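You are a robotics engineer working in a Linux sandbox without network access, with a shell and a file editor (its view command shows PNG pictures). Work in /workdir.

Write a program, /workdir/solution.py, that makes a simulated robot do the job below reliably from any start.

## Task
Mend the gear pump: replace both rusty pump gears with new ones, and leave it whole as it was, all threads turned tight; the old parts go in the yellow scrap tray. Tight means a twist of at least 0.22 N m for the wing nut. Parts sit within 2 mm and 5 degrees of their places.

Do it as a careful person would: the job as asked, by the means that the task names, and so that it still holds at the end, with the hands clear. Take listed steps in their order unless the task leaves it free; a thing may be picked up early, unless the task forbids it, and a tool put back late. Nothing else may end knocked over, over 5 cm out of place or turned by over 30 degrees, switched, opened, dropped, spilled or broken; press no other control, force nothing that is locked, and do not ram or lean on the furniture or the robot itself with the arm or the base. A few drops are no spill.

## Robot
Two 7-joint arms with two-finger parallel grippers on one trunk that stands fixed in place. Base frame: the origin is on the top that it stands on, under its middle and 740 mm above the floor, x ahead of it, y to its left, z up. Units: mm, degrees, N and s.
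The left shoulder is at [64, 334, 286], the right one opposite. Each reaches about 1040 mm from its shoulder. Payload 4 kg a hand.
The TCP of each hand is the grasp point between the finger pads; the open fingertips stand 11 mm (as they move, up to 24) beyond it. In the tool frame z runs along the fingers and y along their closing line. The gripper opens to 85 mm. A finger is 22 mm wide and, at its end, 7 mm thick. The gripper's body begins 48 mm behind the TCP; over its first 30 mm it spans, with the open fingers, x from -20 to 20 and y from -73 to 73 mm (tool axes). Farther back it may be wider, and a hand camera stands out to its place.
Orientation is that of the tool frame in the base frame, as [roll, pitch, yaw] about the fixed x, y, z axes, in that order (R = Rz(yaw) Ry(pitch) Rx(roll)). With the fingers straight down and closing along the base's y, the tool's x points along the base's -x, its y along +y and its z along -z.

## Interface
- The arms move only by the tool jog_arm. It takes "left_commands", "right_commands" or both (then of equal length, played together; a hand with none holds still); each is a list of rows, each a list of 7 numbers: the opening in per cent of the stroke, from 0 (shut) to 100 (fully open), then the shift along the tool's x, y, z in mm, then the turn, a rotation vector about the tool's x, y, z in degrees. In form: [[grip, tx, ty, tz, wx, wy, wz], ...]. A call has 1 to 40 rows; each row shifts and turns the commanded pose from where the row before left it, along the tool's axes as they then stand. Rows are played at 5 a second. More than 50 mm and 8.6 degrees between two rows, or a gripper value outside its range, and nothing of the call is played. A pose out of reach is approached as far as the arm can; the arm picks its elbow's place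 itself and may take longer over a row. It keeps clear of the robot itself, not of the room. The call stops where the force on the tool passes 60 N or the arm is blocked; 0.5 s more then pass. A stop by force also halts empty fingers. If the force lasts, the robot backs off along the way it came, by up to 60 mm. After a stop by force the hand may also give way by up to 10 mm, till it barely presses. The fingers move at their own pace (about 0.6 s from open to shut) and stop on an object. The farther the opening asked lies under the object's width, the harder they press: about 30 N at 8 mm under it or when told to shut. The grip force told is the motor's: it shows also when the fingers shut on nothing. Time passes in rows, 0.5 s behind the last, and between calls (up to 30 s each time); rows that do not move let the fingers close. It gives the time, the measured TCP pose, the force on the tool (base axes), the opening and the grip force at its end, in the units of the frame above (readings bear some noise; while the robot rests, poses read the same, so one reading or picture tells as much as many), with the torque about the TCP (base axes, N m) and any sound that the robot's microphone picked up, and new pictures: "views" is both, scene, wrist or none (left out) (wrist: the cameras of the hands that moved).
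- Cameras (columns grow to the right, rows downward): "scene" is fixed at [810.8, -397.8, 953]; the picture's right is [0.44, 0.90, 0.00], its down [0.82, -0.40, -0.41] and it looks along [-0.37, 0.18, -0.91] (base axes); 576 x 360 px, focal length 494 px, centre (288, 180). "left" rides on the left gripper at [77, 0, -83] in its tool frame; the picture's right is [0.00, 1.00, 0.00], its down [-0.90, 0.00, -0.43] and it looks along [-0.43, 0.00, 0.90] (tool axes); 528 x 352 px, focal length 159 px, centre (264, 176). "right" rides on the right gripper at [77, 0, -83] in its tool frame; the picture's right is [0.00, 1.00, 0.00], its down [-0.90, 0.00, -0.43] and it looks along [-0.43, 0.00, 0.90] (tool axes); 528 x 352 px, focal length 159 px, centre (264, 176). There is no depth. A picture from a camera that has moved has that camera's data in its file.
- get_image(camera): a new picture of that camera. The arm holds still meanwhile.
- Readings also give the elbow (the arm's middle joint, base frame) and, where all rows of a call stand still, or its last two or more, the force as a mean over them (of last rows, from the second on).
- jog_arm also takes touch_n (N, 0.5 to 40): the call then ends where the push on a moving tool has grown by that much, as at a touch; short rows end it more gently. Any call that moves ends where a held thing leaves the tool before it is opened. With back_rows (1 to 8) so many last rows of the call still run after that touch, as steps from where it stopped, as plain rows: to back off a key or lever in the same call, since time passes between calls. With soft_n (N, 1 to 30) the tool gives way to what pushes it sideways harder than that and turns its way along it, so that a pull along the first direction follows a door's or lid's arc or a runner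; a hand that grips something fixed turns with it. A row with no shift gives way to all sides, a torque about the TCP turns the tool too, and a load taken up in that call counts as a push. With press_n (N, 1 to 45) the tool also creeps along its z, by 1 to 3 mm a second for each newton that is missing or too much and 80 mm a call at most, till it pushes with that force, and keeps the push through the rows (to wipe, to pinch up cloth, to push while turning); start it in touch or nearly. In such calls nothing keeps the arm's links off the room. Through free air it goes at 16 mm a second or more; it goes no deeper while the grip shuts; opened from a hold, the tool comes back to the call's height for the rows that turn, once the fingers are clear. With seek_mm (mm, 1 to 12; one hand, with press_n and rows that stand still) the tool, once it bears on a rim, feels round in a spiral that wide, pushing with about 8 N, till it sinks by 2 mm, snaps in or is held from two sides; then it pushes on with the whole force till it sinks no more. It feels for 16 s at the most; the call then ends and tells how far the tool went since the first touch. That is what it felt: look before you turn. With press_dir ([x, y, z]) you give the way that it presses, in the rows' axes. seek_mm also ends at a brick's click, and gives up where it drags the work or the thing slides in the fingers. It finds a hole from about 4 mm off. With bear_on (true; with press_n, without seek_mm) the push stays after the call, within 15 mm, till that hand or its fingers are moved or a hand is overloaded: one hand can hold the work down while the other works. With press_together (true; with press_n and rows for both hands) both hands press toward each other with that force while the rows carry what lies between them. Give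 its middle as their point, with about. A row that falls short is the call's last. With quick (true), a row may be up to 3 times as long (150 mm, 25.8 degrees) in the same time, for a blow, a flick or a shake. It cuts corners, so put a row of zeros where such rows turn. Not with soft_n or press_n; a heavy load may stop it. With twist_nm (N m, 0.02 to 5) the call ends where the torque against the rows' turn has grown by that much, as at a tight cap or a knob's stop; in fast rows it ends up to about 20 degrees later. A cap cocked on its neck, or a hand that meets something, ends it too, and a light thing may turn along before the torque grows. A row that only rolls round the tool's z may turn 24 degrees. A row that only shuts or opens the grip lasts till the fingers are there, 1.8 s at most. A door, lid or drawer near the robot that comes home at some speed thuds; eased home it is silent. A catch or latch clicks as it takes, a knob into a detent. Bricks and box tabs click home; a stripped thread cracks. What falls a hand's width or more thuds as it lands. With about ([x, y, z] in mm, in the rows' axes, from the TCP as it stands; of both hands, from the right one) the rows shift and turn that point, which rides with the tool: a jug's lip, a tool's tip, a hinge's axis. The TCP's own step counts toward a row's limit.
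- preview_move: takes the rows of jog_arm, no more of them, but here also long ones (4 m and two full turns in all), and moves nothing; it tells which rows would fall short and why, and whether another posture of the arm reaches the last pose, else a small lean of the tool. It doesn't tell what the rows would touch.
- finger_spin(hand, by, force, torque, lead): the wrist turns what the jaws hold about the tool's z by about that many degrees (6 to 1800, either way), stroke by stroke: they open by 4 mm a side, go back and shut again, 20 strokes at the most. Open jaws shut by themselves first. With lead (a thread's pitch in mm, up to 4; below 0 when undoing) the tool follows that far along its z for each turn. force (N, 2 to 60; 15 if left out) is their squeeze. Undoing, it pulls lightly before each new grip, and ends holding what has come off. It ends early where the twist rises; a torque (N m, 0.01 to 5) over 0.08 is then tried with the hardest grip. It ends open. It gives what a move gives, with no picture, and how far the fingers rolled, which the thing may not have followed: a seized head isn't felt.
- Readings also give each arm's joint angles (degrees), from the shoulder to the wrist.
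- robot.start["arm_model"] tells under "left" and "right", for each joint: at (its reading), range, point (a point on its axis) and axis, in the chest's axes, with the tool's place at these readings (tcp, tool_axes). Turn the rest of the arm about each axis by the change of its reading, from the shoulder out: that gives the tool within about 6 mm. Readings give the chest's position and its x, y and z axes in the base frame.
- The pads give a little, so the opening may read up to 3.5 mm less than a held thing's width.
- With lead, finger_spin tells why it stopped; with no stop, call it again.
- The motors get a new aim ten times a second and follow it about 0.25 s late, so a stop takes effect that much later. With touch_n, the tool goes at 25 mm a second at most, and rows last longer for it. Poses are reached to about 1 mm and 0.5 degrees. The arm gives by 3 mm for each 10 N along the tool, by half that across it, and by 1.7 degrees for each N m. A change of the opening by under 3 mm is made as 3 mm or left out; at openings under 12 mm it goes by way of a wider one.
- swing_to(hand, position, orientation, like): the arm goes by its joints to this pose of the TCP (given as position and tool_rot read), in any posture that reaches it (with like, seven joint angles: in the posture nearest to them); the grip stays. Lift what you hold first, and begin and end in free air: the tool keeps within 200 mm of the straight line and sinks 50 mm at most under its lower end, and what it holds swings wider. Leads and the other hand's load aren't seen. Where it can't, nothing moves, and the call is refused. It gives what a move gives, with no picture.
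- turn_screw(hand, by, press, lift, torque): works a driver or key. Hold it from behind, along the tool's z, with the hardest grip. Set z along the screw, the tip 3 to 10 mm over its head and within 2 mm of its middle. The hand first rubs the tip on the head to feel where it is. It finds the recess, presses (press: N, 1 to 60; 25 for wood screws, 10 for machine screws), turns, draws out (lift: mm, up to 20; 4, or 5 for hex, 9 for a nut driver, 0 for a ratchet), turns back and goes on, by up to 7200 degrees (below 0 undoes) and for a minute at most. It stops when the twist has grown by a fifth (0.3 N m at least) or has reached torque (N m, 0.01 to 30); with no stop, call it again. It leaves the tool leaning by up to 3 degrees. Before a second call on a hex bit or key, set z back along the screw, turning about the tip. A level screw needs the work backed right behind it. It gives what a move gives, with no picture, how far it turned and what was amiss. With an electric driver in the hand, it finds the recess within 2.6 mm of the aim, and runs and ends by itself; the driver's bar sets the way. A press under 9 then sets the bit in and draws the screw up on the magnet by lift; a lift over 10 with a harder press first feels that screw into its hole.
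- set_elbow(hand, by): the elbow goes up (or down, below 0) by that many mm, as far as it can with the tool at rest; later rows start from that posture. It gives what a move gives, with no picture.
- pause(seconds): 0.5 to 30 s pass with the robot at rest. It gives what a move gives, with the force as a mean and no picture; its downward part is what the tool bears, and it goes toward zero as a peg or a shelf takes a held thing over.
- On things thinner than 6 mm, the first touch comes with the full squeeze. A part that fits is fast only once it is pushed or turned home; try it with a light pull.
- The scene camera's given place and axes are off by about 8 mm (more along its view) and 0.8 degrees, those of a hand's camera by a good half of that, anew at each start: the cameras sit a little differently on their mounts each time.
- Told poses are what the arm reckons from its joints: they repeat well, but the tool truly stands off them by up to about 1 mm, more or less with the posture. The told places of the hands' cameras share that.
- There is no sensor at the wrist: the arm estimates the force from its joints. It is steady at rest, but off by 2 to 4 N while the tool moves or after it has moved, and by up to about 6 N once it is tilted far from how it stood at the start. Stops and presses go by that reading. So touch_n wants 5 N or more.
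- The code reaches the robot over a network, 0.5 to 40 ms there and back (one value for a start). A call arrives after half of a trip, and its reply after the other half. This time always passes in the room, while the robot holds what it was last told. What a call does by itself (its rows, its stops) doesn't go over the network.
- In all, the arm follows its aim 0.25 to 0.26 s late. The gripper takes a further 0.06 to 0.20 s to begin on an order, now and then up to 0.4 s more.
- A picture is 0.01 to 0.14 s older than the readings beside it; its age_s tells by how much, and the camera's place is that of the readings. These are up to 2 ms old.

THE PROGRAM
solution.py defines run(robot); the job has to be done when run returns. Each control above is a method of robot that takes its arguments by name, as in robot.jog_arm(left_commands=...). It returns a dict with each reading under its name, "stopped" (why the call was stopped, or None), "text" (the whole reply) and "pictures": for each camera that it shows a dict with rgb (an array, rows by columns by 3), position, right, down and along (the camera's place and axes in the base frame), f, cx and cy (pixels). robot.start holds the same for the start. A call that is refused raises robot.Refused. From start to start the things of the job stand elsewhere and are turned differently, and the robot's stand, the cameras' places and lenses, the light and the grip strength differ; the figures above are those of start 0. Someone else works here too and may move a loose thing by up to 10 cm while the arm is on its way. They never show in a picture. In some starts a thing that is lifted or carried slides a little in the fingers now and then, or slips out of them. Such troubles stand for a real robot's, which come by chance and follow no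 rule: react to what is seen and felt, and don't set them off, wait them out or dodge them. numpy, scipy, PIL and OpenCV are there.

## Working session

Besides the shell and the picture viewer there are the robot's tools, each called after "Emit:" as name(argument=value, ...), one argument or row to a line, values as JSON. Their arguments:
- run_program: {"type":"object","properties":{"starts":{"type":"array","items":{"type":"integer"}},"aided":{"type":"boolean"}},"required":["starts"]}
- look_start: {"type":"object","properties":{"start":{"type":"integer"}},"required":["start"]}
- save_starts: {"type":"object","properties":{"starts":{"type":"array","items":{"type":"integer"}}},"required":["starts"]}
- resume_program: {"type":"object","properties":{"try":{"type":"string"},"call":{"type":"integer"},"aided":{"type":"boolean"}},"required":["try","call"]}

Start 0 reads:
t: 0.0
left_position: [459.6, -3.1, 384.5]
left_tool_rot: [-179.9, 0.0, 179.9]
left_ft_force: [-0.1, 0.0, 0.1]
left_ft_torque: [0.0, -0.03, -0.02]
left_opening: 85.0
left_gripper_force: 0.0
left_joint angles: [40.7, 29.7, 2.1, 52.6, -1.1, 97.7, 141.1]
left_elbow: [222.0, 198.0, 651.1]
right_position: [458.4, -481.4, 334.3]
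right_tool_rot: [-180.0, 0.0, 180.0]
right_ft_force: [0.0, -0.1, -0.1]
right_ft_torque: [0.01, 0.01, 0.0]
right_opening: 85.0
right_gripper_force: 0.0
right_joint angles: [15.6, 20.1, 52.8, 84.0, -16.0, 83.8, -142.8]
right_elbow: [206.1, -297.0, 678.9]
chest position: [0.1, -0.0, 285.9]
chest axes: [[1.0, 0.0, 0.0], [0.0, 1.0, 0.0], [0.0, 0.0, 1.0]]
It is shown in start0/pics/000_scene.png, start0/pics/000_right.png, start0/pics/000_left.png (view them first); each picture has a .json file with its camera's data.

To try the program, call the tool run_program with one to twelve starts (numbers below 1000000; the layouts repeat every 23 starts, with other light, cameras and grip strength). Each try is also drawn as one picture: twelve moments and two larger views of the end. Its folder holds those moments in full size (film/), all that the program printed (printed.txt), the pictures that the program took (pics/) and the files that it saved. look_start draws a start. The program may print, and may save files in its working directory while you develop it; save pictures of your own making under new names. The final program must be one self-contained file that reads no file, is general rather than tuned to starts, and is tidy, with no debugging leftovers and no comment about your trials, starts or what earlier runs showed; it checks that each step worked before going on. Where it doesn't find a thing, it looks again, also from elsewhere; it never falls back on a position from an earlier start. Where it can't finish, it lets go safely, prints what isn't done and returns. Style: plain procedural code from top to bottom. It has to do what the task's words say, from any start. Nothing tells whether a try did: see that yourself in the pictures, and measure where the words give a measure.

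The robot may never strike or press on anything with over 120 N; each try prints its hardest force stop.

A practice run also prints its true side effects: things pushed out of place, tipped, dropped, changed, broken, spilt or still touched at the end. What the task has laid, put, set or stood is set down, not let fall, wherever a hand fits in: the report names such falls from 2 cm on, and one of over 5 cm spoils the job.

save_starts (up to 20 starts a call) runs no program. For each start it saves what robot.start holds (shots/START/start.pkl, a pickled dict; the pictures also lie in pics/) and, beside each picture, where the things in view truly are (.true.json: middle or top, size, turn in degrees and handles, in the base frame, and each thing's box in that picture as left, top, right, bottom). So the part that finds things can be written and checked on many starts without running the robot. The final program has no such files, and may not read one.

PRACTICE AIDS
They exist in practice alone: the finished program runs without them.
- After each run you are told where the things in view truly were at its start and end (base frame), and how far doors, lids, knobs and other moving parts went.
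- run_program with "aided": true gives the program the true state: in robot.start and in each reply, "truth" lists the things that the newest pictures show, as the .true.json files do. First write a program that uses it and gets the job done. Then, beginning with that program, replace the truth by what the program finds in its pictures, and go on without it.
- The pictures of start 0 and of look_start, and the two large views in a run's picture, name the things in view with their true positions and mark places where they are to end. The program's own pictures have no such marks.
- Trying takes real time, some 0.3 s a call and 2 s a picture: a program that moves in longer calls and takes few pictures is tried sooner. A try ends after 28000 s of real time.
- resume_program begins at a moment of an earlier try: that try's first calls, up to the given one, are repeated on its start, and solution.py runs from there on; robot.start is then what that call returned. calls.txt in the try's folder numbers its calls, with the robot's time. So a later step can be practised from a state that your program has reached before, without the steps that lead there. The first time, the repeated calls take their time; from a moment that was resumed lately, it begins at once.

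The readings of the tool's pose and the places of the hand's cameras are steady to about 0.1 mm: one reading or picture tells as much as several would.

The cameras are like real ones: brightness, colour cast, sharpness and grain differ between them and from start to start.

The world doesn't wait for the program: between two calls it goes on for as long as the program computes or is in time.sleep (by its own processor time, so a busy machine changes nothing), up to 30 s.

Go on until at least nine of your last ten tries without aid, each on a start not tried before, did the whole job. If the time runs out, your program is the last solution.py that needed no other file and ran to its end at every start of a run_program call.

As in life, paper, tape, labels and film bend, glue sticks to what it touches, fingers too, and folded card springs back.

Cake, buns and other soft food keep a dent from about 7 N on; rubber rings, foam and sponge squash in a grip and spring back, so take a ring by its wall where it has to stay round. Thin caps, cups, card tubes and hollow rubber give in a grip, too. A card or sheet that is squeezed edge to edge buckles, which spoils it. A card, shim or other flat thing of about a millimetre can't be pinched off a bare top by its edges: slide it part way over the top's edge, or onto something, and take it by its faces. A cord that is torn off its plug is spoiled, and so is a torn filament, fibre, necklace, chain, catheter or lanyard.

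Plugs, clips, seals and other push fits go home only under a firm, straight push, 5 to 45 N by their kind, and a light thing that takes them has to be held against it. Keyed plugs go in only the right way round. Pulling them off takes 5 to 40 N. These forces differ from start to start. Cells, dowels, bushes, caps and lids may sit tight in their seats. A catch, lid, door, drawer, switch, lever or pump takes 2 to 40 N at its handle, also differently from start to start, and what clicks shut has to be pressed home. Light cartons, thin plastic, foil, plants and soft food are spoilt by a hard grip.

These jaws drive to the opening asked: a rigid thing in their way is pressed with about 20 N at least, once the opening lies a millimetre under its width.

```bash
cd /workdir; ls -laR . | head -50; cat start0/pics/*.json
```

```text
.:
total 16
drwxr-xr-x  4 agent agent 4096 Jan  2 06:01 .
drwxr-xr-x 22 root  root  4096 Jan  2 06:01 ..
drwxr-xr-x  2 agent agent 4096 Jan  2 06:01 pics
drwxr-xr-x  3 agent agent 4096 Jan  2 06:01 start0

./pics:
total 8
drwxr-xr-x 2 agent agent 4096 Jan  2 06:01 .
drwxr-xr-x 4 agent agent 4096 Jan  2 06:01 ..

./start0:
total 12
drwxr-xr-x 3 agent agent 4096 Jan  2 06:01 .
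drwxr-xr-x 4 agent agent 4096 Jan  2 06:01 ..
drwxr-xr-x 2 agent agent 4096 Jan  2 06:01 pics

./start0/pics:
total 972
drwxr-xr-x 2 agent agent   4096 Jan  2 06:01 .
drwxr-xr-x 3 agent agent   4096 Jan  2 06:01 ..
-rw-r--r-- 1 agent agent    192 Jan  1  1970 000_left.json
-rw-r--r-- 1 agent agent 281243 Jan  1  1970 000_left.png
-rw-r--r-- 1 agent agent    193 Jan  1  1970 000_right.json
-rw-r--r-- 1 agent agent 318970 Jan  1  1970 000_right.png
-rw-r--r-- 1 agent agent    194 Jan  1  1970 000_scene.json
-rw-r--r-- 1 agent agent 369807 Jan  1  1970 000_scene.png
{"position": [382.4, -3.1, 467.3], "right": [0.0009, 1.0, -0.0037], "down": [0.9029, 0.0008, 0.4298], "along": [0.4298, -0.0037, -0.9029], "f": 159.4, "cx": 264.0, "cy": 176.0, "age_s": 0.041}{"position": [381.2, -480.5, 416.3], "right": [-0.0001, 1.0, -0.0026], "down": [0.903, 0.0012, 0.4296], "along": [0.4296, -0.0023, -0.903], "f": 159.4, "cx": 264.0, "cy": 176.0, "age_s": 0.029}{"position": [810.8, -397.8, 953.0], "right": [0.4413, 0.8974, 0.0], "down": [0.8177, -0.4021, -0.412], "along": [-0.3697, 0.1818, -0.9112], "f": 494.5, "cx": 288.0, "cy": 180.0, "age_s": 0.021}
```

View /workdir/start0/pics/000_scene.png

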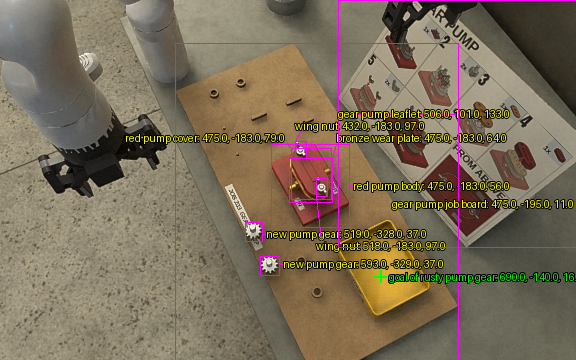

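View /workdir/start0/pics/000_right.png

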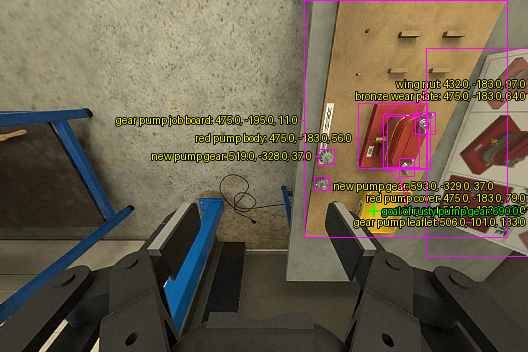

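View /workdir/start0/pics/000_left.png

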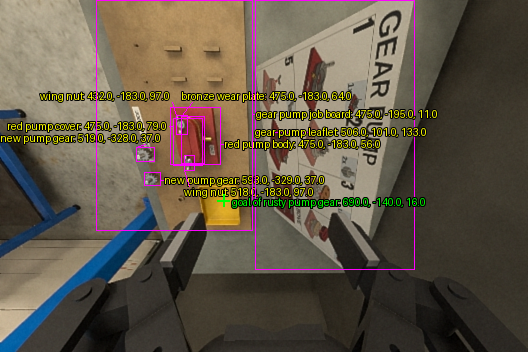

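Emit:
save_starts(
  starts=[0,1,2,3,4,5,6,7,8,9,10,11],
)

```text
shots/0: start.pkl, pics/000_scene.true.json, pics/000_right.true.json, pics/000_left.true.json
shots/1: start.pkl, pics/000_scene.true.json, pics/000_right.true.json, pics/000_left.true.json
shots/2: start.pkl, pics/000_scene.true.json, pics/000_right.true.json, pics/000_left.true.json
shots/3: start.pkl, pics/000_scene.true.json, pics/000_right.true.json, pics/000_left.true.json
shots/4: start.pkl, pics/000_scene.true.json, pics/000_right.true.json, pics/000_left.true.json
shots/5: start.pkl, pics/000_scene.true.json, pics/000_right.true.json, pics/000_left.true.json
shots/6: start.pkl, pics/000_scene.true.json, pics/000_right.true.json, pics/000_left.true.json
shots/7: start.pkl, pics/000_scene.true.json, pics/000_right.true.json, pics/000_left.true.json
shots/8: start.pkl, pics/000_scene.true.json, pics/000_right.true.json, pics/000_left.true.json
shots/9: start.pkl, pics/000_scene.true.json, pics/000_right.true.json, pics/000_left.true.json
shots/10: start.pkl, pics/000_scene.true.json, pics/000_right.true.json, pics/000_left.true.json
shots/11: start.pkl, pics/000_scene.true.json, pics/000_right.true.json, pics/000_left.true.json
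```

```bash
cd /workdir; nproc; free -g; python3 -c "import cv2, scipy, numpy, sys; print(cv2.__version__, scipy.__version__, numpy.__version__, sys.version)"; pip list 2>/dev/null
```

```text
2
               total        used        free      shared  buff/cache   available
Mem:               3           0           3           0           0           3
Swap:              0           0           0
4.12.0 1.16.1 2.3.5 3.13.15 (main, Aug  5 2026, 12:25:43) [GCC 15.3.0]
```

```bash
cd /workdir; ls -R shots/0; cat shots/0/pics/000_scene.true.json; echo; python3 -c "
import pickle
s=pickle.load(open('shots/0/start.pkl','rb'))
for k,v in s.items():
    if k=='pictures':
        for c,p in v.items(): print(c,{a:(b if a!='rgb' else b.shape) for a,b in p.items()})
    else: print(k,v)
"
```

```text
shots/0:
pics
start.pkl

shots/0/pics:
000_left.json
000_left.png
000_left.true.json
000_right.json
000_right.png
000_right.true.json
000_scene.json
000_scene.png
000_scene.true.json
{"time_s": 0.0, "things": [{"name": "new pump gear", "centre": [519.0, -328.0, 37.0], "size": [34.0, 34.0, 49.0], "yaw": 109.0, "tilt": 0, "foot_top_z": [12.0, 61.0], "box": [245, 222, 262, 241]}, {"name": "new pump gear", "centre": [593.0, -329.0, 37.0], "size": [34.0, 34.0, 49.0], "yaw": -110.0, "tilt": 0, "foot_top_z": [12.0, 61.0], "box": [260, 256, 279, 275]}, {"name": "bronze wear plate", "centre": [475.0, -183.0, 64.0], "size": [114.0, 56.0, 8.0], "yaw": 0.0, "tilt": 0, "foot_top_z": [60.0, 68.0], "box": [289, 158, 332, 202]}, {"name": "red pump cover", "centre": [475.0, -183.0, 79.0], "size": [108.0, 50.0, 21.0], "yaw": 0.0, "tilt": 0, "foot_top_z": [68.0, 89.0], "box": [291, 148, 331, 199]}, {"name": "wing nut", "centre": [432.0, -183.0, 97.0], "size": [38.0, 16.0, 22.0], "yaw": 0.0, "tilt":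 0, "foot_top_z": [86.0, 108.0], "box": [295, 141, 306, 158]}, {"name": "wing nut", "centre": [518.0, -183.0, 97.0], "size": [38.0, 16.0, 22.0], "yaw": 0.0, "tilt": 0, "foot_top_z": [86.0, 108.0], "box": [316, 178, 327, 196]}, {"name": "scrap", "top": [690.0, -140.0, 16.0], "size": [144.0, 114.0], "yaw": 0.0}, {"name": "gear pump leaflet", "centre": [506.0, 101.0, 133.0], "size": [420.0, 193.0, 265.0], "yaw": 8.0, "tilt": 0, "foot_top_z": [0.0, 265.0], "box": [338, 0, 576, 247]}, {"name": "red pump body", "centre": [475.0, -183.0, 56.0], "size": [150.0, 104.0, 88.0], "yaw": 0.0, "tilt": 0, "foot_top_z": [12.0, 100.0], "box": [271, 144, 349, 227]}, {"name": "gear pump job board", "centre": [475.0, -195.0, 11.0], "size": [680.0, 300.0, 22.0], "yaw": 0.0, "tilt": 0, "foot_top_z": [0.0, 22.0], "box": [175, 43, 458, 360]}]}
stopped None
text t: 0.0
left_position: [459.6, -3.1, 384.5]
left_tool_rot: [-179.9, 0.0, 179.9]
left_ft_force: [-0.1, 0.0, 0.1]
left_ft_torque: [0.0, -0.03, -0.02]
left_opening: 85.0
left_gripper_force: 0.0
left_joint angles: [40.7, 29.7, 2.1, 52.6, -1.1, 97.7, 141.1]
left_elbow: [222.0, 198.0, 651.1]
right_position: [458.4, -481.4, 334.3]
right_tool_rot: [-180.0, 0.0, 180.0]
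right_ft_force: [0.0, -0.1, -0.1]
right_ft_torque: [0.01, 0.01, 0.0]
right_opening: 85.0
right_gripper_force: 0.0
right_joint angles: [15.6, 20.1, 52.8, 84.0, -16.0, 83.8, -142.8]
right_elbow: [206.1, -297.0, 678.9]
chest position: [0.1, -0.0, 285.9]
chest axes: [[1.0, 0.0, 0.0], [0.0, 1.0, 0.0], [0.0, 0.0, 1.0]]
t 0.0
left_position [459.6, -3.1, 384.5]
left_tool_rot [-179.9, 0.0, 179.9]
left_ft_force [-0.1, 0.0, 0.1]
left_ft_torque [0.0, -0.03, -0.02]
left_opening 85.0
left_gripper_force 0.0
left_joint angles [40.7, 29.7, 2.1, 52.6, -1.1, 97.7, 141.1]
left_elbow [222.0, 198.0, 651.1]
right_position [458.4, -481.4, 334.3]
right_tool_rot [-180.0, 0.0, 180.0]
right_ft_force [0.0, -0.1, -0.1]
right_ft_torque [0.01, 0.01, 0.0]
right_opening 85.0
right_gripper_force 0.0
right_joint angles [15.6, 20.1, 52.8, 84.0, -16.0, 83.8, -142.8]
right_elbow [206.1, -297.0, 678.9]
chest position [0.1, -0.0, 285.9]
chest axes [[1.0, 0.0, 0.0], [0.0, 1.0, 0.0], [0.0, 0.0, 1.0]]
scene {'position': array([ 810.8, -397.8,  953. ]), 'right': array([0.4413, 0.8974, 0.    ]), 'down': array([ 0.8177, -0.4021, -0.412 ]), 'along': array([-0.3697,  0.1818, -0.9112]), 'f': 494.5, 'cx': 288.0, 'cy': 180.0, 'age_s': 0.021, 'rgb': (360, 576, 3)}
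right {'position': array([ 381.2, -480.5,  416.3]), 'right': array([-1.0e-04,  1.0e+00, -2.6e-03]), 'down': array([0.903 , 0.0012, 0.4296]), 'along': array([ 0.4296, -0.0023, -0.903 ]), 'f': 159.4, 'cx': 264.0, 'cy': 176.0, 'age_s': 0.029, 'rgb': (352, 528, 3)}
left {'position': array([382.4,  -3.1, 467.3]), 'right': array([ 9.0e-04,  1.0e+00, -3.7e-03]), 'down': array([9.029e-01, 8.000e-04, 4.298e-01]), 'along': array([ 0.4298, -0.0037, -0.9029]), 'f': 159.4, 'cx': 264.0, 'cy': 176.0, 'age_s': 0.041, 'rgb': (352, 528, 3)}
arm_model {'left': {'at': [40.66, 29.65, 2.13, 52.58, -1.12, 97.72, 141.09], 'range': [[-175.0, 175.0], [-126.0, 126.0], [-175.0, 175.0], [2.0, 145.0], [-175.0, 175.0], [-117.0, 117.0], [-175.0, 175.0]], 'point': [[60.0, 330.0, -128.3], [63.5, 334.1, 0.0], [146.6, 271.1, 182.9], [221.6, 198.3, 365.6], [378.2, 63.5, 393.7], [459.7, -2.6, 408.0], [459.6, -3.0, 240.6]], 'axis': [[0.0, 0.0, -1.0], [0.6516, 0.7586, 0.0], [0.3753, -0.3224, 0.869], [0.6267, 0.779, 0.0183], [0.7704, -0.623, 0.1354], [0.6289, 0.7775, -0.001], [0.0001, -0.0014, -1.0]], 'slides': [False, False, False, False, False, False, False], 'tcp': [459.6, -3.2, 98.5], 'tool_axes': [[-1.0, 0.0009, -0.0001], [0.0009, 1.0, -0.0014], [0.0001, -0.0014, -1.0]]}, 'right': {'at': [15.6, 20.09, 52.8, 83.98, -15.96, 83.8, -142.77], 'range': [[-175.0, 175.0], [-126.0, 126.0], [-175.0, 175.0], [2.0, 145.0], [-175.0, 175.0], [-117.0, 117.0], [-175.0, 175.0]], 'point': [[60.0, -330.0, -128.3], [61.4, -335.2, 0.0], [132.8, -321.9, 197.6], [205.9, -297.4, 393.4], [374.5, -417.8, 369.2], [458.5, -481.4, 357.7], [458.5, -481.2, 190.3]], 'axis': [[0.0, 0.0, 1.0], [-0.269, 0.9631, 0.0], [-0.3309, -0.0924, -0.9391], [0.5579, 0.7835, -0.2736], [-0.7917, 0.6013, 0.108], [0.6049, 0.7963, -0.0002], [0.0001, 0.0002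, 1.0]], 'slides': [False, False, False, False, False, False, False], 'tcp': [458.5, -481.3, 48.2], 'tool_axes': [[-1.0, -0.0001, 0.0001], [-0.0001, 1.0, -0.0002], [-0.0001, -0.0002, -1.0]]}}
```

```bash
cd /workdir; mkdir -p v; python3 -c "
import pickle, numpy as np, cv2
ims=[pickle.load(open(f'shots/{i}/start.pkl','rb'))['pictures']['scene']['rgb'] for i in range(12)]
m=np.vstack([np.hstack(ims[i*3:i*3+3]) for i in range(4)])
cv2.imwrite('v/m.png',m[...,::-1])
"
```

```text
(no output)
```

View /workdir/v/m.png

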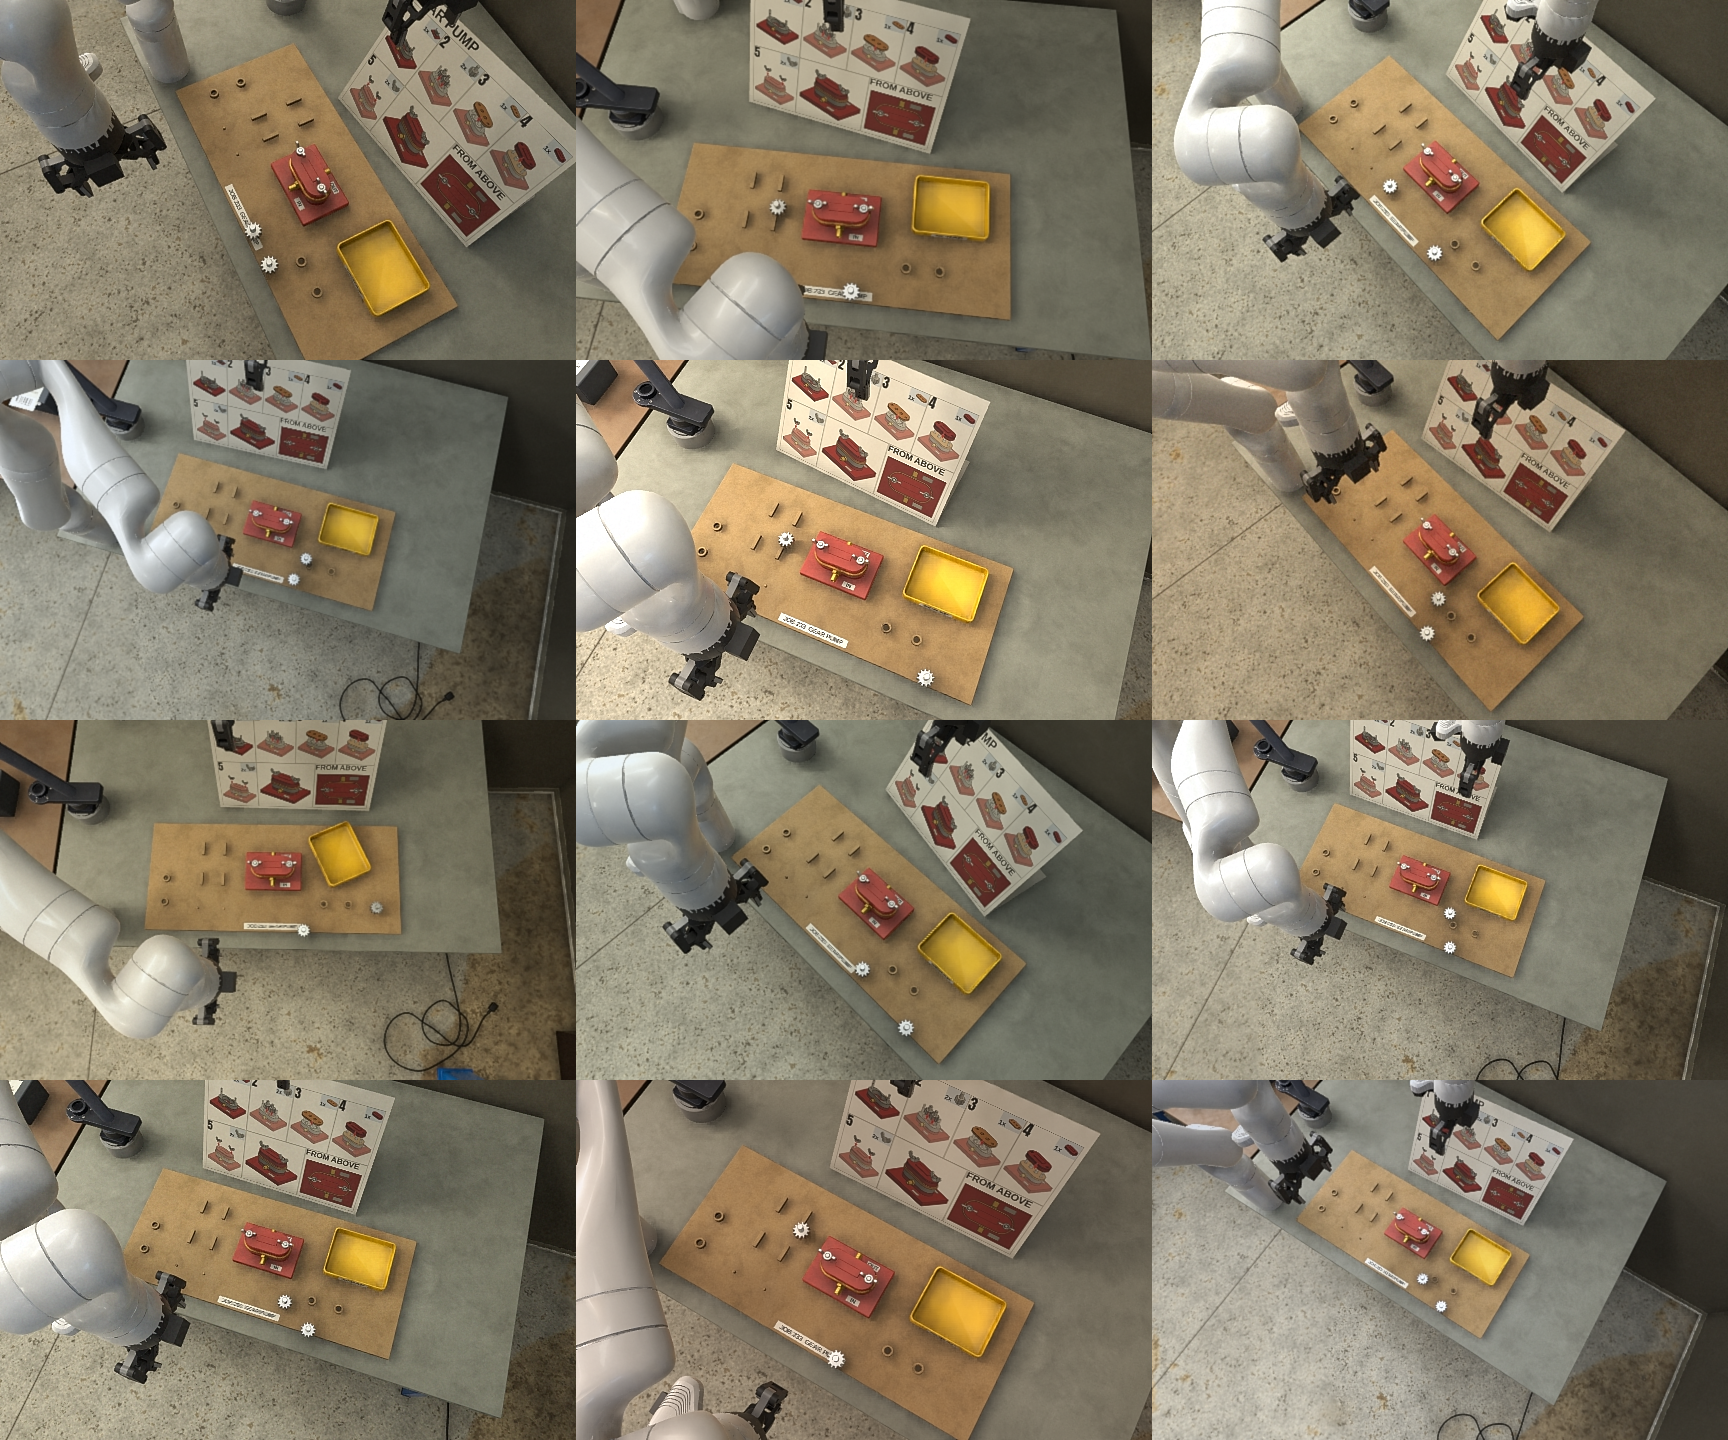

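```bash
cd /workdir; python3 -c "
import json,pickle
for i in range(12):
    s=pickle.load(open(f'shots/{i}/start.pkl','rb'))
    print('---',i,s['left_position'],s['right_position'],s['right_tool_rot'],s['chest position'],s['chest axes'][0], s['pictures']['right']['f'],s['pictures']['left']['f'],s['pictures']['scene']['f'],s['pictures']['scene']['position'])
    seen=set()
    for c in ['scene','right','left']:
        for t in json.load(open(f'shots/{i}/pics/000_{c}.true.json'))['things']:
            k=(t['name'],str(t.get('centre',t.get('top'))))
            if k in seen: continue
            seen.add(k)
            if t['name'] in ('bronze wear plate','red pump cover'): continue
            print('  ',t['name'],t.get('centre',t.get('top')),t['yaw'],t.get('foot_top_z'), c if c!='scene' else '')
"
python3 -c "
import pickle, numpy as np, cv2
im=pickle.load(open(f'shots/10/start.pkl','rb'))['pictures']['scene']['rgb']
a=cv2.resize(im[0:180,260:530],None,fx=5,fy=5,interpolation=cv2.INTER_CUBIC)
cv2.imwrite('v/m.png',a[...,::-1])
"
```

```text
--- 0 [459.6, -3.1, 384.5] [458.4, -481.4, 334.3] [-180.0, 0.0, 180.0] [0.1, -0.0, 285.9] [1.0, 0.0, 0.0] 159.4 159.4 494.5 [ 810.8 -397.8  953. ]
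   new pump gear [519.0, -328.0, 37.0] 109.0 [12.0, 61.0] 
   new pump gear [593.0, -329.0, 37.0] -110.0 [12.0, 61.0] 
   wing nut [432.0, -183.0, 97.0] 0.0 [86.0, 108.0] 
   wing nut [518.0, -183.0, 97.0] 0.0 [86.0, 108.0] 
   scrap [690.0, -140.0, 16.0] 0.0 None 
   gear pump leaflet [506.0, 101.0, 133.0] 8.0 [0.0, 265.0] 
   red pump body [475.0, -183.0, 56.0] 0.0 [12.0, 100.0] 
   gear pump job board [475.0, -195.0, 11.0] 0.0 [0.0, 22.0] 
--- 1 [457.8, 43.1, 384.6] [449.3, -448.7, 291.2] [-179.9, 0.1, -180.0] [-0.1, 0.1, 285.7] [1.0, -0.0002, 0.0] 159.4 159.4 494.5 [ 550.8 -474.7  970.8]
   new pump gear [346.0, -179.0, 37.0] 22.0 [12.0, 61.0] 
   new pump gear [510.0, -329.0, 37.0] -1.0 [12.0, 61.0] 
   wing nut [432.0, -183.0, 97.0] 0.0 [86.0, 108.0] 
   wing nut [518.0, -183.0, 97.0] 0.0 [86.0, 108.0] 
   scrap [690.0, -140.0, 16.0] 0.0 None 
   gear pump leaflet [458.0, 123.0, 133.0] -12.0 [0.0, 265.0] 
   red pump body [475.0, -183.0, 56.0] 0.0 [12.0, 100.0] 
   gear pump job board [475.0, -195.0, 11.0] 0.0 [0.0, 22.0] 
--- 2 [543.3, -11.9, 324.6] [489.8, -451.4, 307.1] [-180.0, 0.2, 180.0] [0.1, -0.1, 285.9] [1.0, -0.0002, 0.0] 159.4 159.4 447.5 [ 737.4 -442.2  996.8]
   new pump gear [597.0, -318.0, 37.0] 85.0 [12.0, 61.0] 
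   new pump gear [418.0, -287.0, 37.0] 46.0 [12.0, 61.0] 
   wing nut [432.0, -183.0, 97.0] 0.0 [86.0, 108.0] 
   wing nut [518.0, -183.0, 97.0] 0.0 [86.0, 108.0] 
   scrap [690.0, -140.0, 16.0] 0.0 None 
   gear pump leaflet [490.0, 107.0, 133.0] -4.0 [0.0, 265.0] 
   red pump body [475.0, -183.0, 56.0] 0.0 [12.0, 100.0] 
   yellow scrap tray [690.0, -140.0, 26.0] 0.0 [12.0, 40.0] 
   gear pump job board [475.0, -195.0, 11.0] 0.0 [0.0, 22.0] 
--- 3 [457.7, 46.6, 388.4] [486.0, -375.9, 296.7] [180.0, 0.1, -180.0] [0.0, -0.2, 285.9] [1.0, -0.0002, 0.0] 159.4 159.4 356.9 [ 633.2 -412.6 1038.8]
   new pump gear [629.0, -322.0, 37.0] -148.0 [12.0, 61.0] 
   new pump gear [646.0, -257.0, 37.0] 142.0 [12.0, 61.0] 
   wing nut [482.0, -183.0, 97.0] 0.0 [86.0, 108.0] 
   wing nut [568.0, -183.0, 97.0] 0.0 [86.0, 108.0] 
   scrap [740.0, -140.0, 16.0] 0.0 None 
   gear pump leaflet [419.0, 117.0, 133.0] 3.0 [0.0, 265.0] 
   red pump body [525.0, -183.0, 56.0] 0.0 [12.0, 100.0] 
   gear pump job board [525.0, -195.0, 11.0] 0.0 [0.0, 22.0] 
   yellow scrap tray [740.0, -140.0, 26.0] 0.0 [12.0, 40.0] 
--- 4 [460.1, 10.4, 394.4] [446.7, -440.9, 355.2] [-179.8, 0.1, -179.9] [0.0, -0.0, 285.9] [1.0, 0.0, 0.0] 159.4 159.4 475.2 [ 645.4 -474.4  964.2]
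   new pump gear [345.0, -181.0, 37.0] 4.0 [12.0, 61.0] 
   new pump gear [715.0, -335.0, 37.0] -7.0 [12.0, 61.0] 
   wing nut [432.0, -183.0, 97.0] 0.0 [86.0, 108.0] 
   wing nut [518.0, -183.0, 97.0] 0.0 [86.0, 108.0] 
   scrap [690.0, -140.0, 16.0] 0.0 None 
   gear pump leaflet [428.0, 103.0, 133.0] -6.0 [0.0, 265.0] 
   red pump body [475.0, -183.0, 56.0] 0.0 [12.0, 100.0] 
   gear pump job board [475.0, -195.0, 11.0] 0.0 [0.0, 22.0] 
--- 5 [459.4, -15.5, 363.0] [362.6, -283.0, 333.4] [180.0, 0.0, -179.9] [0.0, 0.0, 285.8] [1.0, -0.0002, 0.0] 159.4 159.4 426.0 [ 717.  -401.6  977.2]
   new pump gear [565.0, -268.0, 37.0] -171.0 [12.0, 61.0] 
   new pump gear [605.0, -337.0, 37.0] -138.0 [12.0, 61.0] 
   wing nut [432.0, -183.0, 97.0] 0.0 [86.0, 108.0] 
   wing nut [518.0, -183.0, 97.0] 0.0 [86.0, 108.0] 
   scrap [690.0, -140.0, 16.0] 0.0 None 
   gear pump leaflet [400.0, 119.0, 133.0] 8.0 [0.0, 265.0] 
   red pump body [475.0, -183.0, 56.0] 0.0 [12.0, 100.0] 
   gear pump job board [475.0, -195.0, 11.0] 0.0 [0.0, 22.0] 
   yellow scrap tray [690.0, -140.0, 26.0] 0.0 [12.0, 40.0] 
--- 6 [459.7, -6.3, 393.8] [437.6, -467.5, 299.8] [-180.0, 0.0, -180.0] [0.1, -0.2, 285.8] [1.0, -0.0002, 0.0] 159.4 159.4 379.8 [ 585.6 -464.2 1017.8]
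   new pump gear [607.0, -343.0, 37.0] 98.0 [12.0, 61.0] 
   new pump gear [796.0, -280.0, 37.0] -103.0 [12.0, 61.0] 
   wing nut [482.0, -183.0, 97.0] 0.0 [86.0, 108.0] 
   wing nut [568.0, -183.0, 97.0] 0.0 [86.0, 108.0] 
   scrap [701.0, -134.0, 16.0] 115.0 None 
   gear pump leaflet [579.0, 102.0, 133.0] -1.0 [0.0, 265.0] 
   red pump body [525.0, -183.0, 56.0] 0.0 [12.0, 100.0] 
   gear pump job board [525.0, -195.0, 11.0] 0.0 [0.0, 22.0] 
--- 7 [459.3, -21.1, 393.8] [429.0, -457.6, 380.4] [180.0, 0.0, -180.0] [0.0, 0.0, 285.7] [1.0, -0.0002, 0.0] 159.4 159.4 451.0 [ 709.  -469.4 1011.7]
   new pump gear [565.0, -319.0, 37.0] -135.0 [12.0, 61.0] 
   new pump gear [716.0, -343.0, 37.0] -15.0 [12.0, 61.0] 
   wing nut [432.0, -183.0, 97.0] 0.0 [86.0, 108.0] 
   wing nut [518.0, -183.0, 97.0] 0.0 [86.0, 108.0] 
   scrap [690.0, -140.0, 16.0] 0.0 None 
   gear pump leaflet [492.0, 117.0, 133.0] -13.0 [0.0, 265.0] 
   red pump body [475.0, -183.0, 56.0] 0.0 [12.0, 100.0] 
   gear pump job board [475.0, -195.0, 11.0] 0.0 [0.0, 22.0] 
--- 8 [543.4, -5.2, 327.4] [396.5, -422.0, 316.4] [180.0, 0.0, 180.0] [-0.0, 0.1, 285.8] [1.0, -0.0002, 0.0] 159.4 159.4 363.5 [ 635.5 -467.5 1036.8]
   new pump gear [625.0, -334.0, 37.0] 6.0 [12.0, 61.0] 
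   new pump gear [591.0, -246.0, 37.0] 98.0 [12.0, 61.0] 
   wing nut [432.0, -183.0, 97.0] 0.0 [86.0, 108.0] 
   wing nut [518.0, -183.0, 97.0] 0.0 [86.0, 108.0] 
   scrap [690.0, -140.0, 16.0] 0.0 None 
   gear pump leaflet [373.0, 98.0, 133.0] 0.0 [0.0, 265.0] 
   red pump body [475.0, -183.0, 56.0] 0.0 [12.0, 100.0] 
   yellow scrap tray [690.0, -140.0, 26.0] 0.0 [12.0, 40.0] 
   gear pump job board [475.0, -195.0, 11.0] 0.0 [0.0, 22.0] 
--- 9 [458.3, 43.2, 381.6] [424.8, -461.1, 351.1] [-180.0, 0.0, -179.9] [0.0, 0.1, 285.8] [1.0, 0.0, 0.0] 159.4 159.4 412.2 [ 624.7 -497.2  964.4]
   new pump gear [553.0, -296.0, 37.0] -147.0 [12.0, 61.0] 
   new pump gear [622.0, -341.0, 37.0] 172.0 [12.0, 61.0] 
   wing nut [432.0, -183.0, 97.0] 0.0 [86.0, 108.0] 
   wing nut [518.0, -183.0, 97.0] 0.0 [86.0, 108.0] 
   scrap [690.0, -140.0, 16.0] 0.0 None 
   gear pump leaflet [444.0, 81.0, 133.0] -1.0 [0.0, 265.0] 
   red pump body [475.0, -183.0, 56.0] 0.0 [12.0, 100.0] 
   gear pump job board [475.0, -195.0, 11.0] 0.0 [0.0, 22.0] 
--- 10 [455.9, 62.4, 368.6] [514.4, -477.9, 310.3] [180.0, 0.1, -180.0] [-0.0, -0.0, 285.8] [1.0, -0.0002, 0.0] 159.4 159.4 494.5 [ 595.3 -367.9  952.5]
   new pump gear [350.0, -152.0, 37.0] -99.0 [12.0, 61.0] 
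   new pump gear [535.0, -332.0, 37.0] -31.0 [12.0, 61.0] 
   wing nut [432.0, -183.0, 97.0] 0.0 [86.0, 108.0] 
   wing nut [518.0, -183.0, 97.0] 0.0 [86.0, 108.0] 
   scrap [690.0, -140.0, 16.0] 0.0 None 
   gear pump leaflet [527.0, 106.0, 133.0] 2.0 [0.0, 265.0] 
   red pump body [475.0, -183.0, 56.0] 0.0 [12.0, 100.0] 
   gear pump job board [475.0, -195.0, 11.0] 0.0 [0.0, 22.0] 
--- 11 [543.4, -16.0, 321.6] [360.2, -286.4, 338.0] [180.0, 0.1, 180.0] [0.0, -0.0, 285.9] [1.0, 0.0, 0.0] 159.4 159.4 328.9 [ 771.6 -426.7  977.4]
   new pump gear [720.0, -330.0, 37.0] -41.0 [12.0, 61.0] 
   new pump gear [631.0, -291.0, 37.0] 131.0 [12.0, 61.0] 
   wing nut [482.0, -183.0, 97.0] 0.0 [86.0, 108.0] 
   wing nut [568.0, -183.0, 97.0] 0.0 [86.0, 108.0] 
   scrap [740.0, -140.0, 16.0] 0.0 None 
   gear pump leaflet [583.0, 109.0, 133.0] 4.0 [0.0, 265.0] 
   red pump body [525.0, -183.0, 56.0] 0.0 [12.0, 100.0] 
   gear pump job board [525.0, -195.0, 11.0] 0.0 [0.0, 22.0] 
   yellow scrap tray [740.0, -140.0, 26.0] 0.0 [12.0, 40.0] 
```

View /workdir/v/m.png

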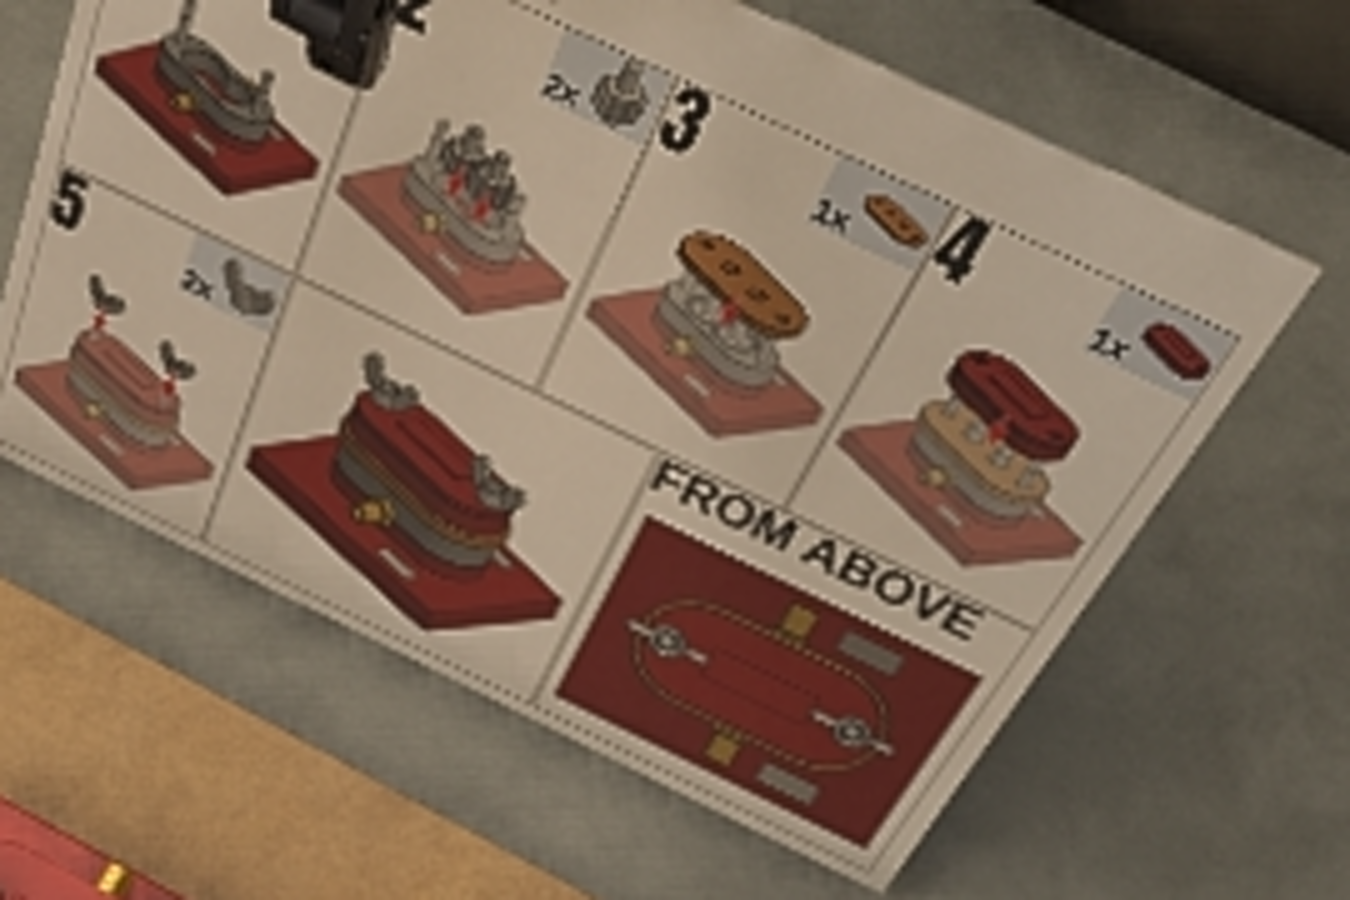

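Emit:
save_starts(
  starts=[12,13,14,15,16,17,18,19,20,21,22],
)

```text
shots/12: start.pkl, pics/000_scene.true.json, pics/000_right.true.json, pics/000_left.true.json
shots/13: start.pkl, pics/000_scene.true.json, pics/000_right.true.json, pics/000_left.true.json
shots/14: start.pkl, pics/000_scene.true.json, pics/000_right.true.json, pics/000_left.true.json
shots/15: start.pkl, pics/000_scene.true.json, pics/000_right.true.json, pics/000_left.true.json
shots/16: start.pkl, pics/000_scene.true.json, pics/000_right.true.json, pics/000_left.true.json
shots/17: start.pkl, pics/000_scene.true.json, pics/000_right.true.json, pics/000_left.true.json
shots/18: start.pkl, pics/000_scene.true.json, pics/000_right.true.json, pics/000_left.true.json
shots/19: start.pkl, pics/000_scene.true.json, pics/000_right.true.json, pics/000_left.true.json
shots/20: start.pkl, pics/000_scene.true.json, pics/000_right.true.json, pics/000_left.true.json
shots/21: start.pkl, pics/000_scene.true.json, pics/000_right.true.json, pics/000_left.true.json
shots/22: start.pkl, pics/000_scene.true.json, pics/000_right.true.json, pics/000_left.true.json
```

```bash
cd /workdir; python3 -c "
import json,pickle
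for i in range(12,23):
    s=pickle.load(open(f'shots/{i}/start.pkl','rb'))
    print('---',i,s['left_position'],s['right_position'],s['right_tool_rot'],s['chest position'], s['pictures']['right']['f'])
    seen=set()
    for c in ['scene','right','left']:
        for t in json.load(open(f'shots/{i}/pics/000_{c}.true.json'))['things']:
            k=(t['name'],str(t.get('centre',t.get('top'))))
            if k in seen: continue
            seen.add(k)
            if t['name'] in ('bronze wear plate','red pump cover','wing nut','gear pump job board','yellow scrap tray'): continue
            print('  ',t['name'],t.get('centre',t.get('top')),t['yaw'], c if c!='scene' else '',end=';')
    print()
"
python3 -c "
import pickle, numpy as np, cv2
ims=[pickle.load(open(f'shots/{min(i,22)}/start.pkl','rb'))['pictures']['scene']['rgb'] for i in range(12,24)]
m=np.vstack([np.hstack(ims[i*3:i*3+3]) for i in range(4)])
cv2.imwrite('v/m.png',m[...,::-1])
"
```

```text
--- 12 [459.5, -27.1, 383.5] [409.8, -474.4, 386.1] [-179.9, 0.0, -180.0] [-0.0, -0.1, 286.0] 159.4
   new pump gear [503.0, -332.0, 37.0] -175.0 ;   new pump gear [592.0, -256.0, 37.0] -128.0 ;   scrap [690.0, -140.0, 16.0] 0.0 ;   gear pump leaflet [510.0, 108.0, 133.0] 7.0 ;   red pump body [475.0, -183.0, 56.0] 0.0 ;
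--- 13 [459.4, -18.1, 367.5] [451.5, -454.5, 357.1] [-180.0, 0.1, -179.9] [0.1, 0.0, 286.0] 159.4
   new pump gear [351.0, -185.0, 37.0] -152.0 ;   new pump gear [502.0, -295.0, 37.0] 136.0 ;   scrap [690.0, -140.0, 16.0] 0.0 ;   gear pump leaflet [408.0, 78.0, 133.0] 0.0 ;   red pump body [475.0, -183.0, 56.0] 0.0 ;
--- 14 [458.2, 41.4, 371.0] [423.8, -341.1, 319.3] [-180.0, 0.1, 179.9] [-0.0, 0.0, 285.7] 159.4
   new pump gear [486.0, -297.0, 37.0] -28.0 ;   new pump gear [756.0, -298.0, 37.0] 156.0 ;   scrap [690.0, -140.0, 16.0] 0.0 ;   gear pump leaflet [419.0, 114.0, 133.0] -12.0 ;   red pump body [475.0, -183.0, 56.0] 0.0 ;
--- 15 [459.9, 9.6, 392.4] [352.9, -294.8, 379.0] [180.0, 0.1, -180.0] [0.0, 0.0, 285.7] 159.4
   new pump gear [499.0, -305.0, 37.0] -63.0 ;   new pump gear [769.0, -238.0, 37.0] -2.0 ;   scrap [690.0, -140.0, 16.0] 0.0 ;   gear pump leaflet [406.0, 123.0, 133.0] 14.0 ;   red pump body [475.0, -183.0, 56.0] 0.0 ;
--- 16 [459.3, 35.0, 392.3] [329.3, -320.2, 390.5] [-179.9, 0.0, -179.9] [0.0, -0.1, 285.7] 159.4
   new pump gear [597.0, -296.0, 37.0] -61.0 ;   new pump gear [737.0, -259.0, 37.0] -78.0 ;   scrap [690.0, -140.0, 16.0] 0.0 ;   gear pump leaflet [465.0, 113.0, 133.0] 12.0 ;   red pump body [475.0, -183.0, 56.0] 0.0 ;
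--- 17 [543.4, -10.6, 333.4] [428.2, -393.7, 325.7] [-180.0, 0.0, -180.0] [-0.1, 0.1, 285.9] 159.4
   new pump gear [468.0, -285.0, 37.0] -2.0 ;   new pump gear [752.0, -232.0, 37.0] 9.0 ;   scrap [690.0, -140.0, 16.0] 0.0 ;   gear pump leaflet [440.0, 88.0, 133.0] -4.0 ;   red pump body [475.0, -183.0, 56.0] 0.0 ;
--- 18 [459.1, 23.8, 393.7] [463.6, -408.3, 382.5] [-179.8, 0.0, 180.0] [0.1, 0.0, 285.7] 159.4
   new pump gear [583.0, -240.0, 37.0] 167.0 ;   new pump gear [751.0, -268.0, 37.0] -101.0 ;   scrap [690.0, -140.0, 16.0] 0.0 ;   gear pump leaflet [563.0, 92.0, 133.0] 3.0 ;   red pump body [475.0, -183.0, 56.0] 0.0 ;
--- 19 [458.1, 42.5, 383.3] [477.2, -509.2, 332.2] [-179.9, -0.1, -179.9] [-0.0, -0.2, 285.9] 159.4
   new pump gear [551.0, -341.0, 37.0] -6.0 ;   new pump gear [730.0, -328.0, 37.0] 158.0 ;   scrap [690.0, -140.0, 16.0] 0.0 ;   gear pump leaflet [444.0, 84.0, 133.0] -1.0 ;   red pump body [475.0, -183.0, 56.0] 0.0 ;
--- 20 [543.2, 0.7, 324.1] [470.3, -390.6, 341.9] [-179.9, 0.0, -179.9] [-0.0, -0.1, 285.9] 159.4
   new pump gear [449.0, -271.0, 37.0] -163.0 ;   new pump gear [521.0, -326.0, 37.0] -99.0 ;   scrap [690.0, -140.0, 16.0] 0.0 ;   gear pump leaflet [397.0, 119.0, 133.0] -14.0 ;   red pump body [475.0, -183.0, 56.0] 0.0 ;
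--- 21 [459.4, 3.7, 394.7] [488.7, -547.0, 297.9] [-180.0, 0.0, -180.0] [0.0, -0.0, 285.7] 159.4
   new pump gear [443.0, -266.0, 37.0] -176.0 ;   new pump gear [509.0, -297.0, 37.0] 100.0 ;   scrap [690.0, -140.0, 16.0] 0.0 ;   gear pump leaflet [439.0, 105.0, 133.0] 3.0 ;   red pump body [475.0, -183.0, 56.0] 0.0 ;
--- 22 [543.2, 23.7, 325.8] [360.0, -286.1, 389.9] [180.0, 0.0, 180.0] [-0.1, -0.0, 285.8] 159.4
   new pump gear [695.0, -261.0, 37.0] 119.0 ;   new pump gear [688.0, -340.0, 37.0] 130.0 ;   scrap [740.0, -140.0, 16.0] 0.0 ;   gear pump leaflet [633.0, 120.0, 133.0] 8.0 ;   red pump body [525.0, -183.0, 56.0] 0.0 ;
```

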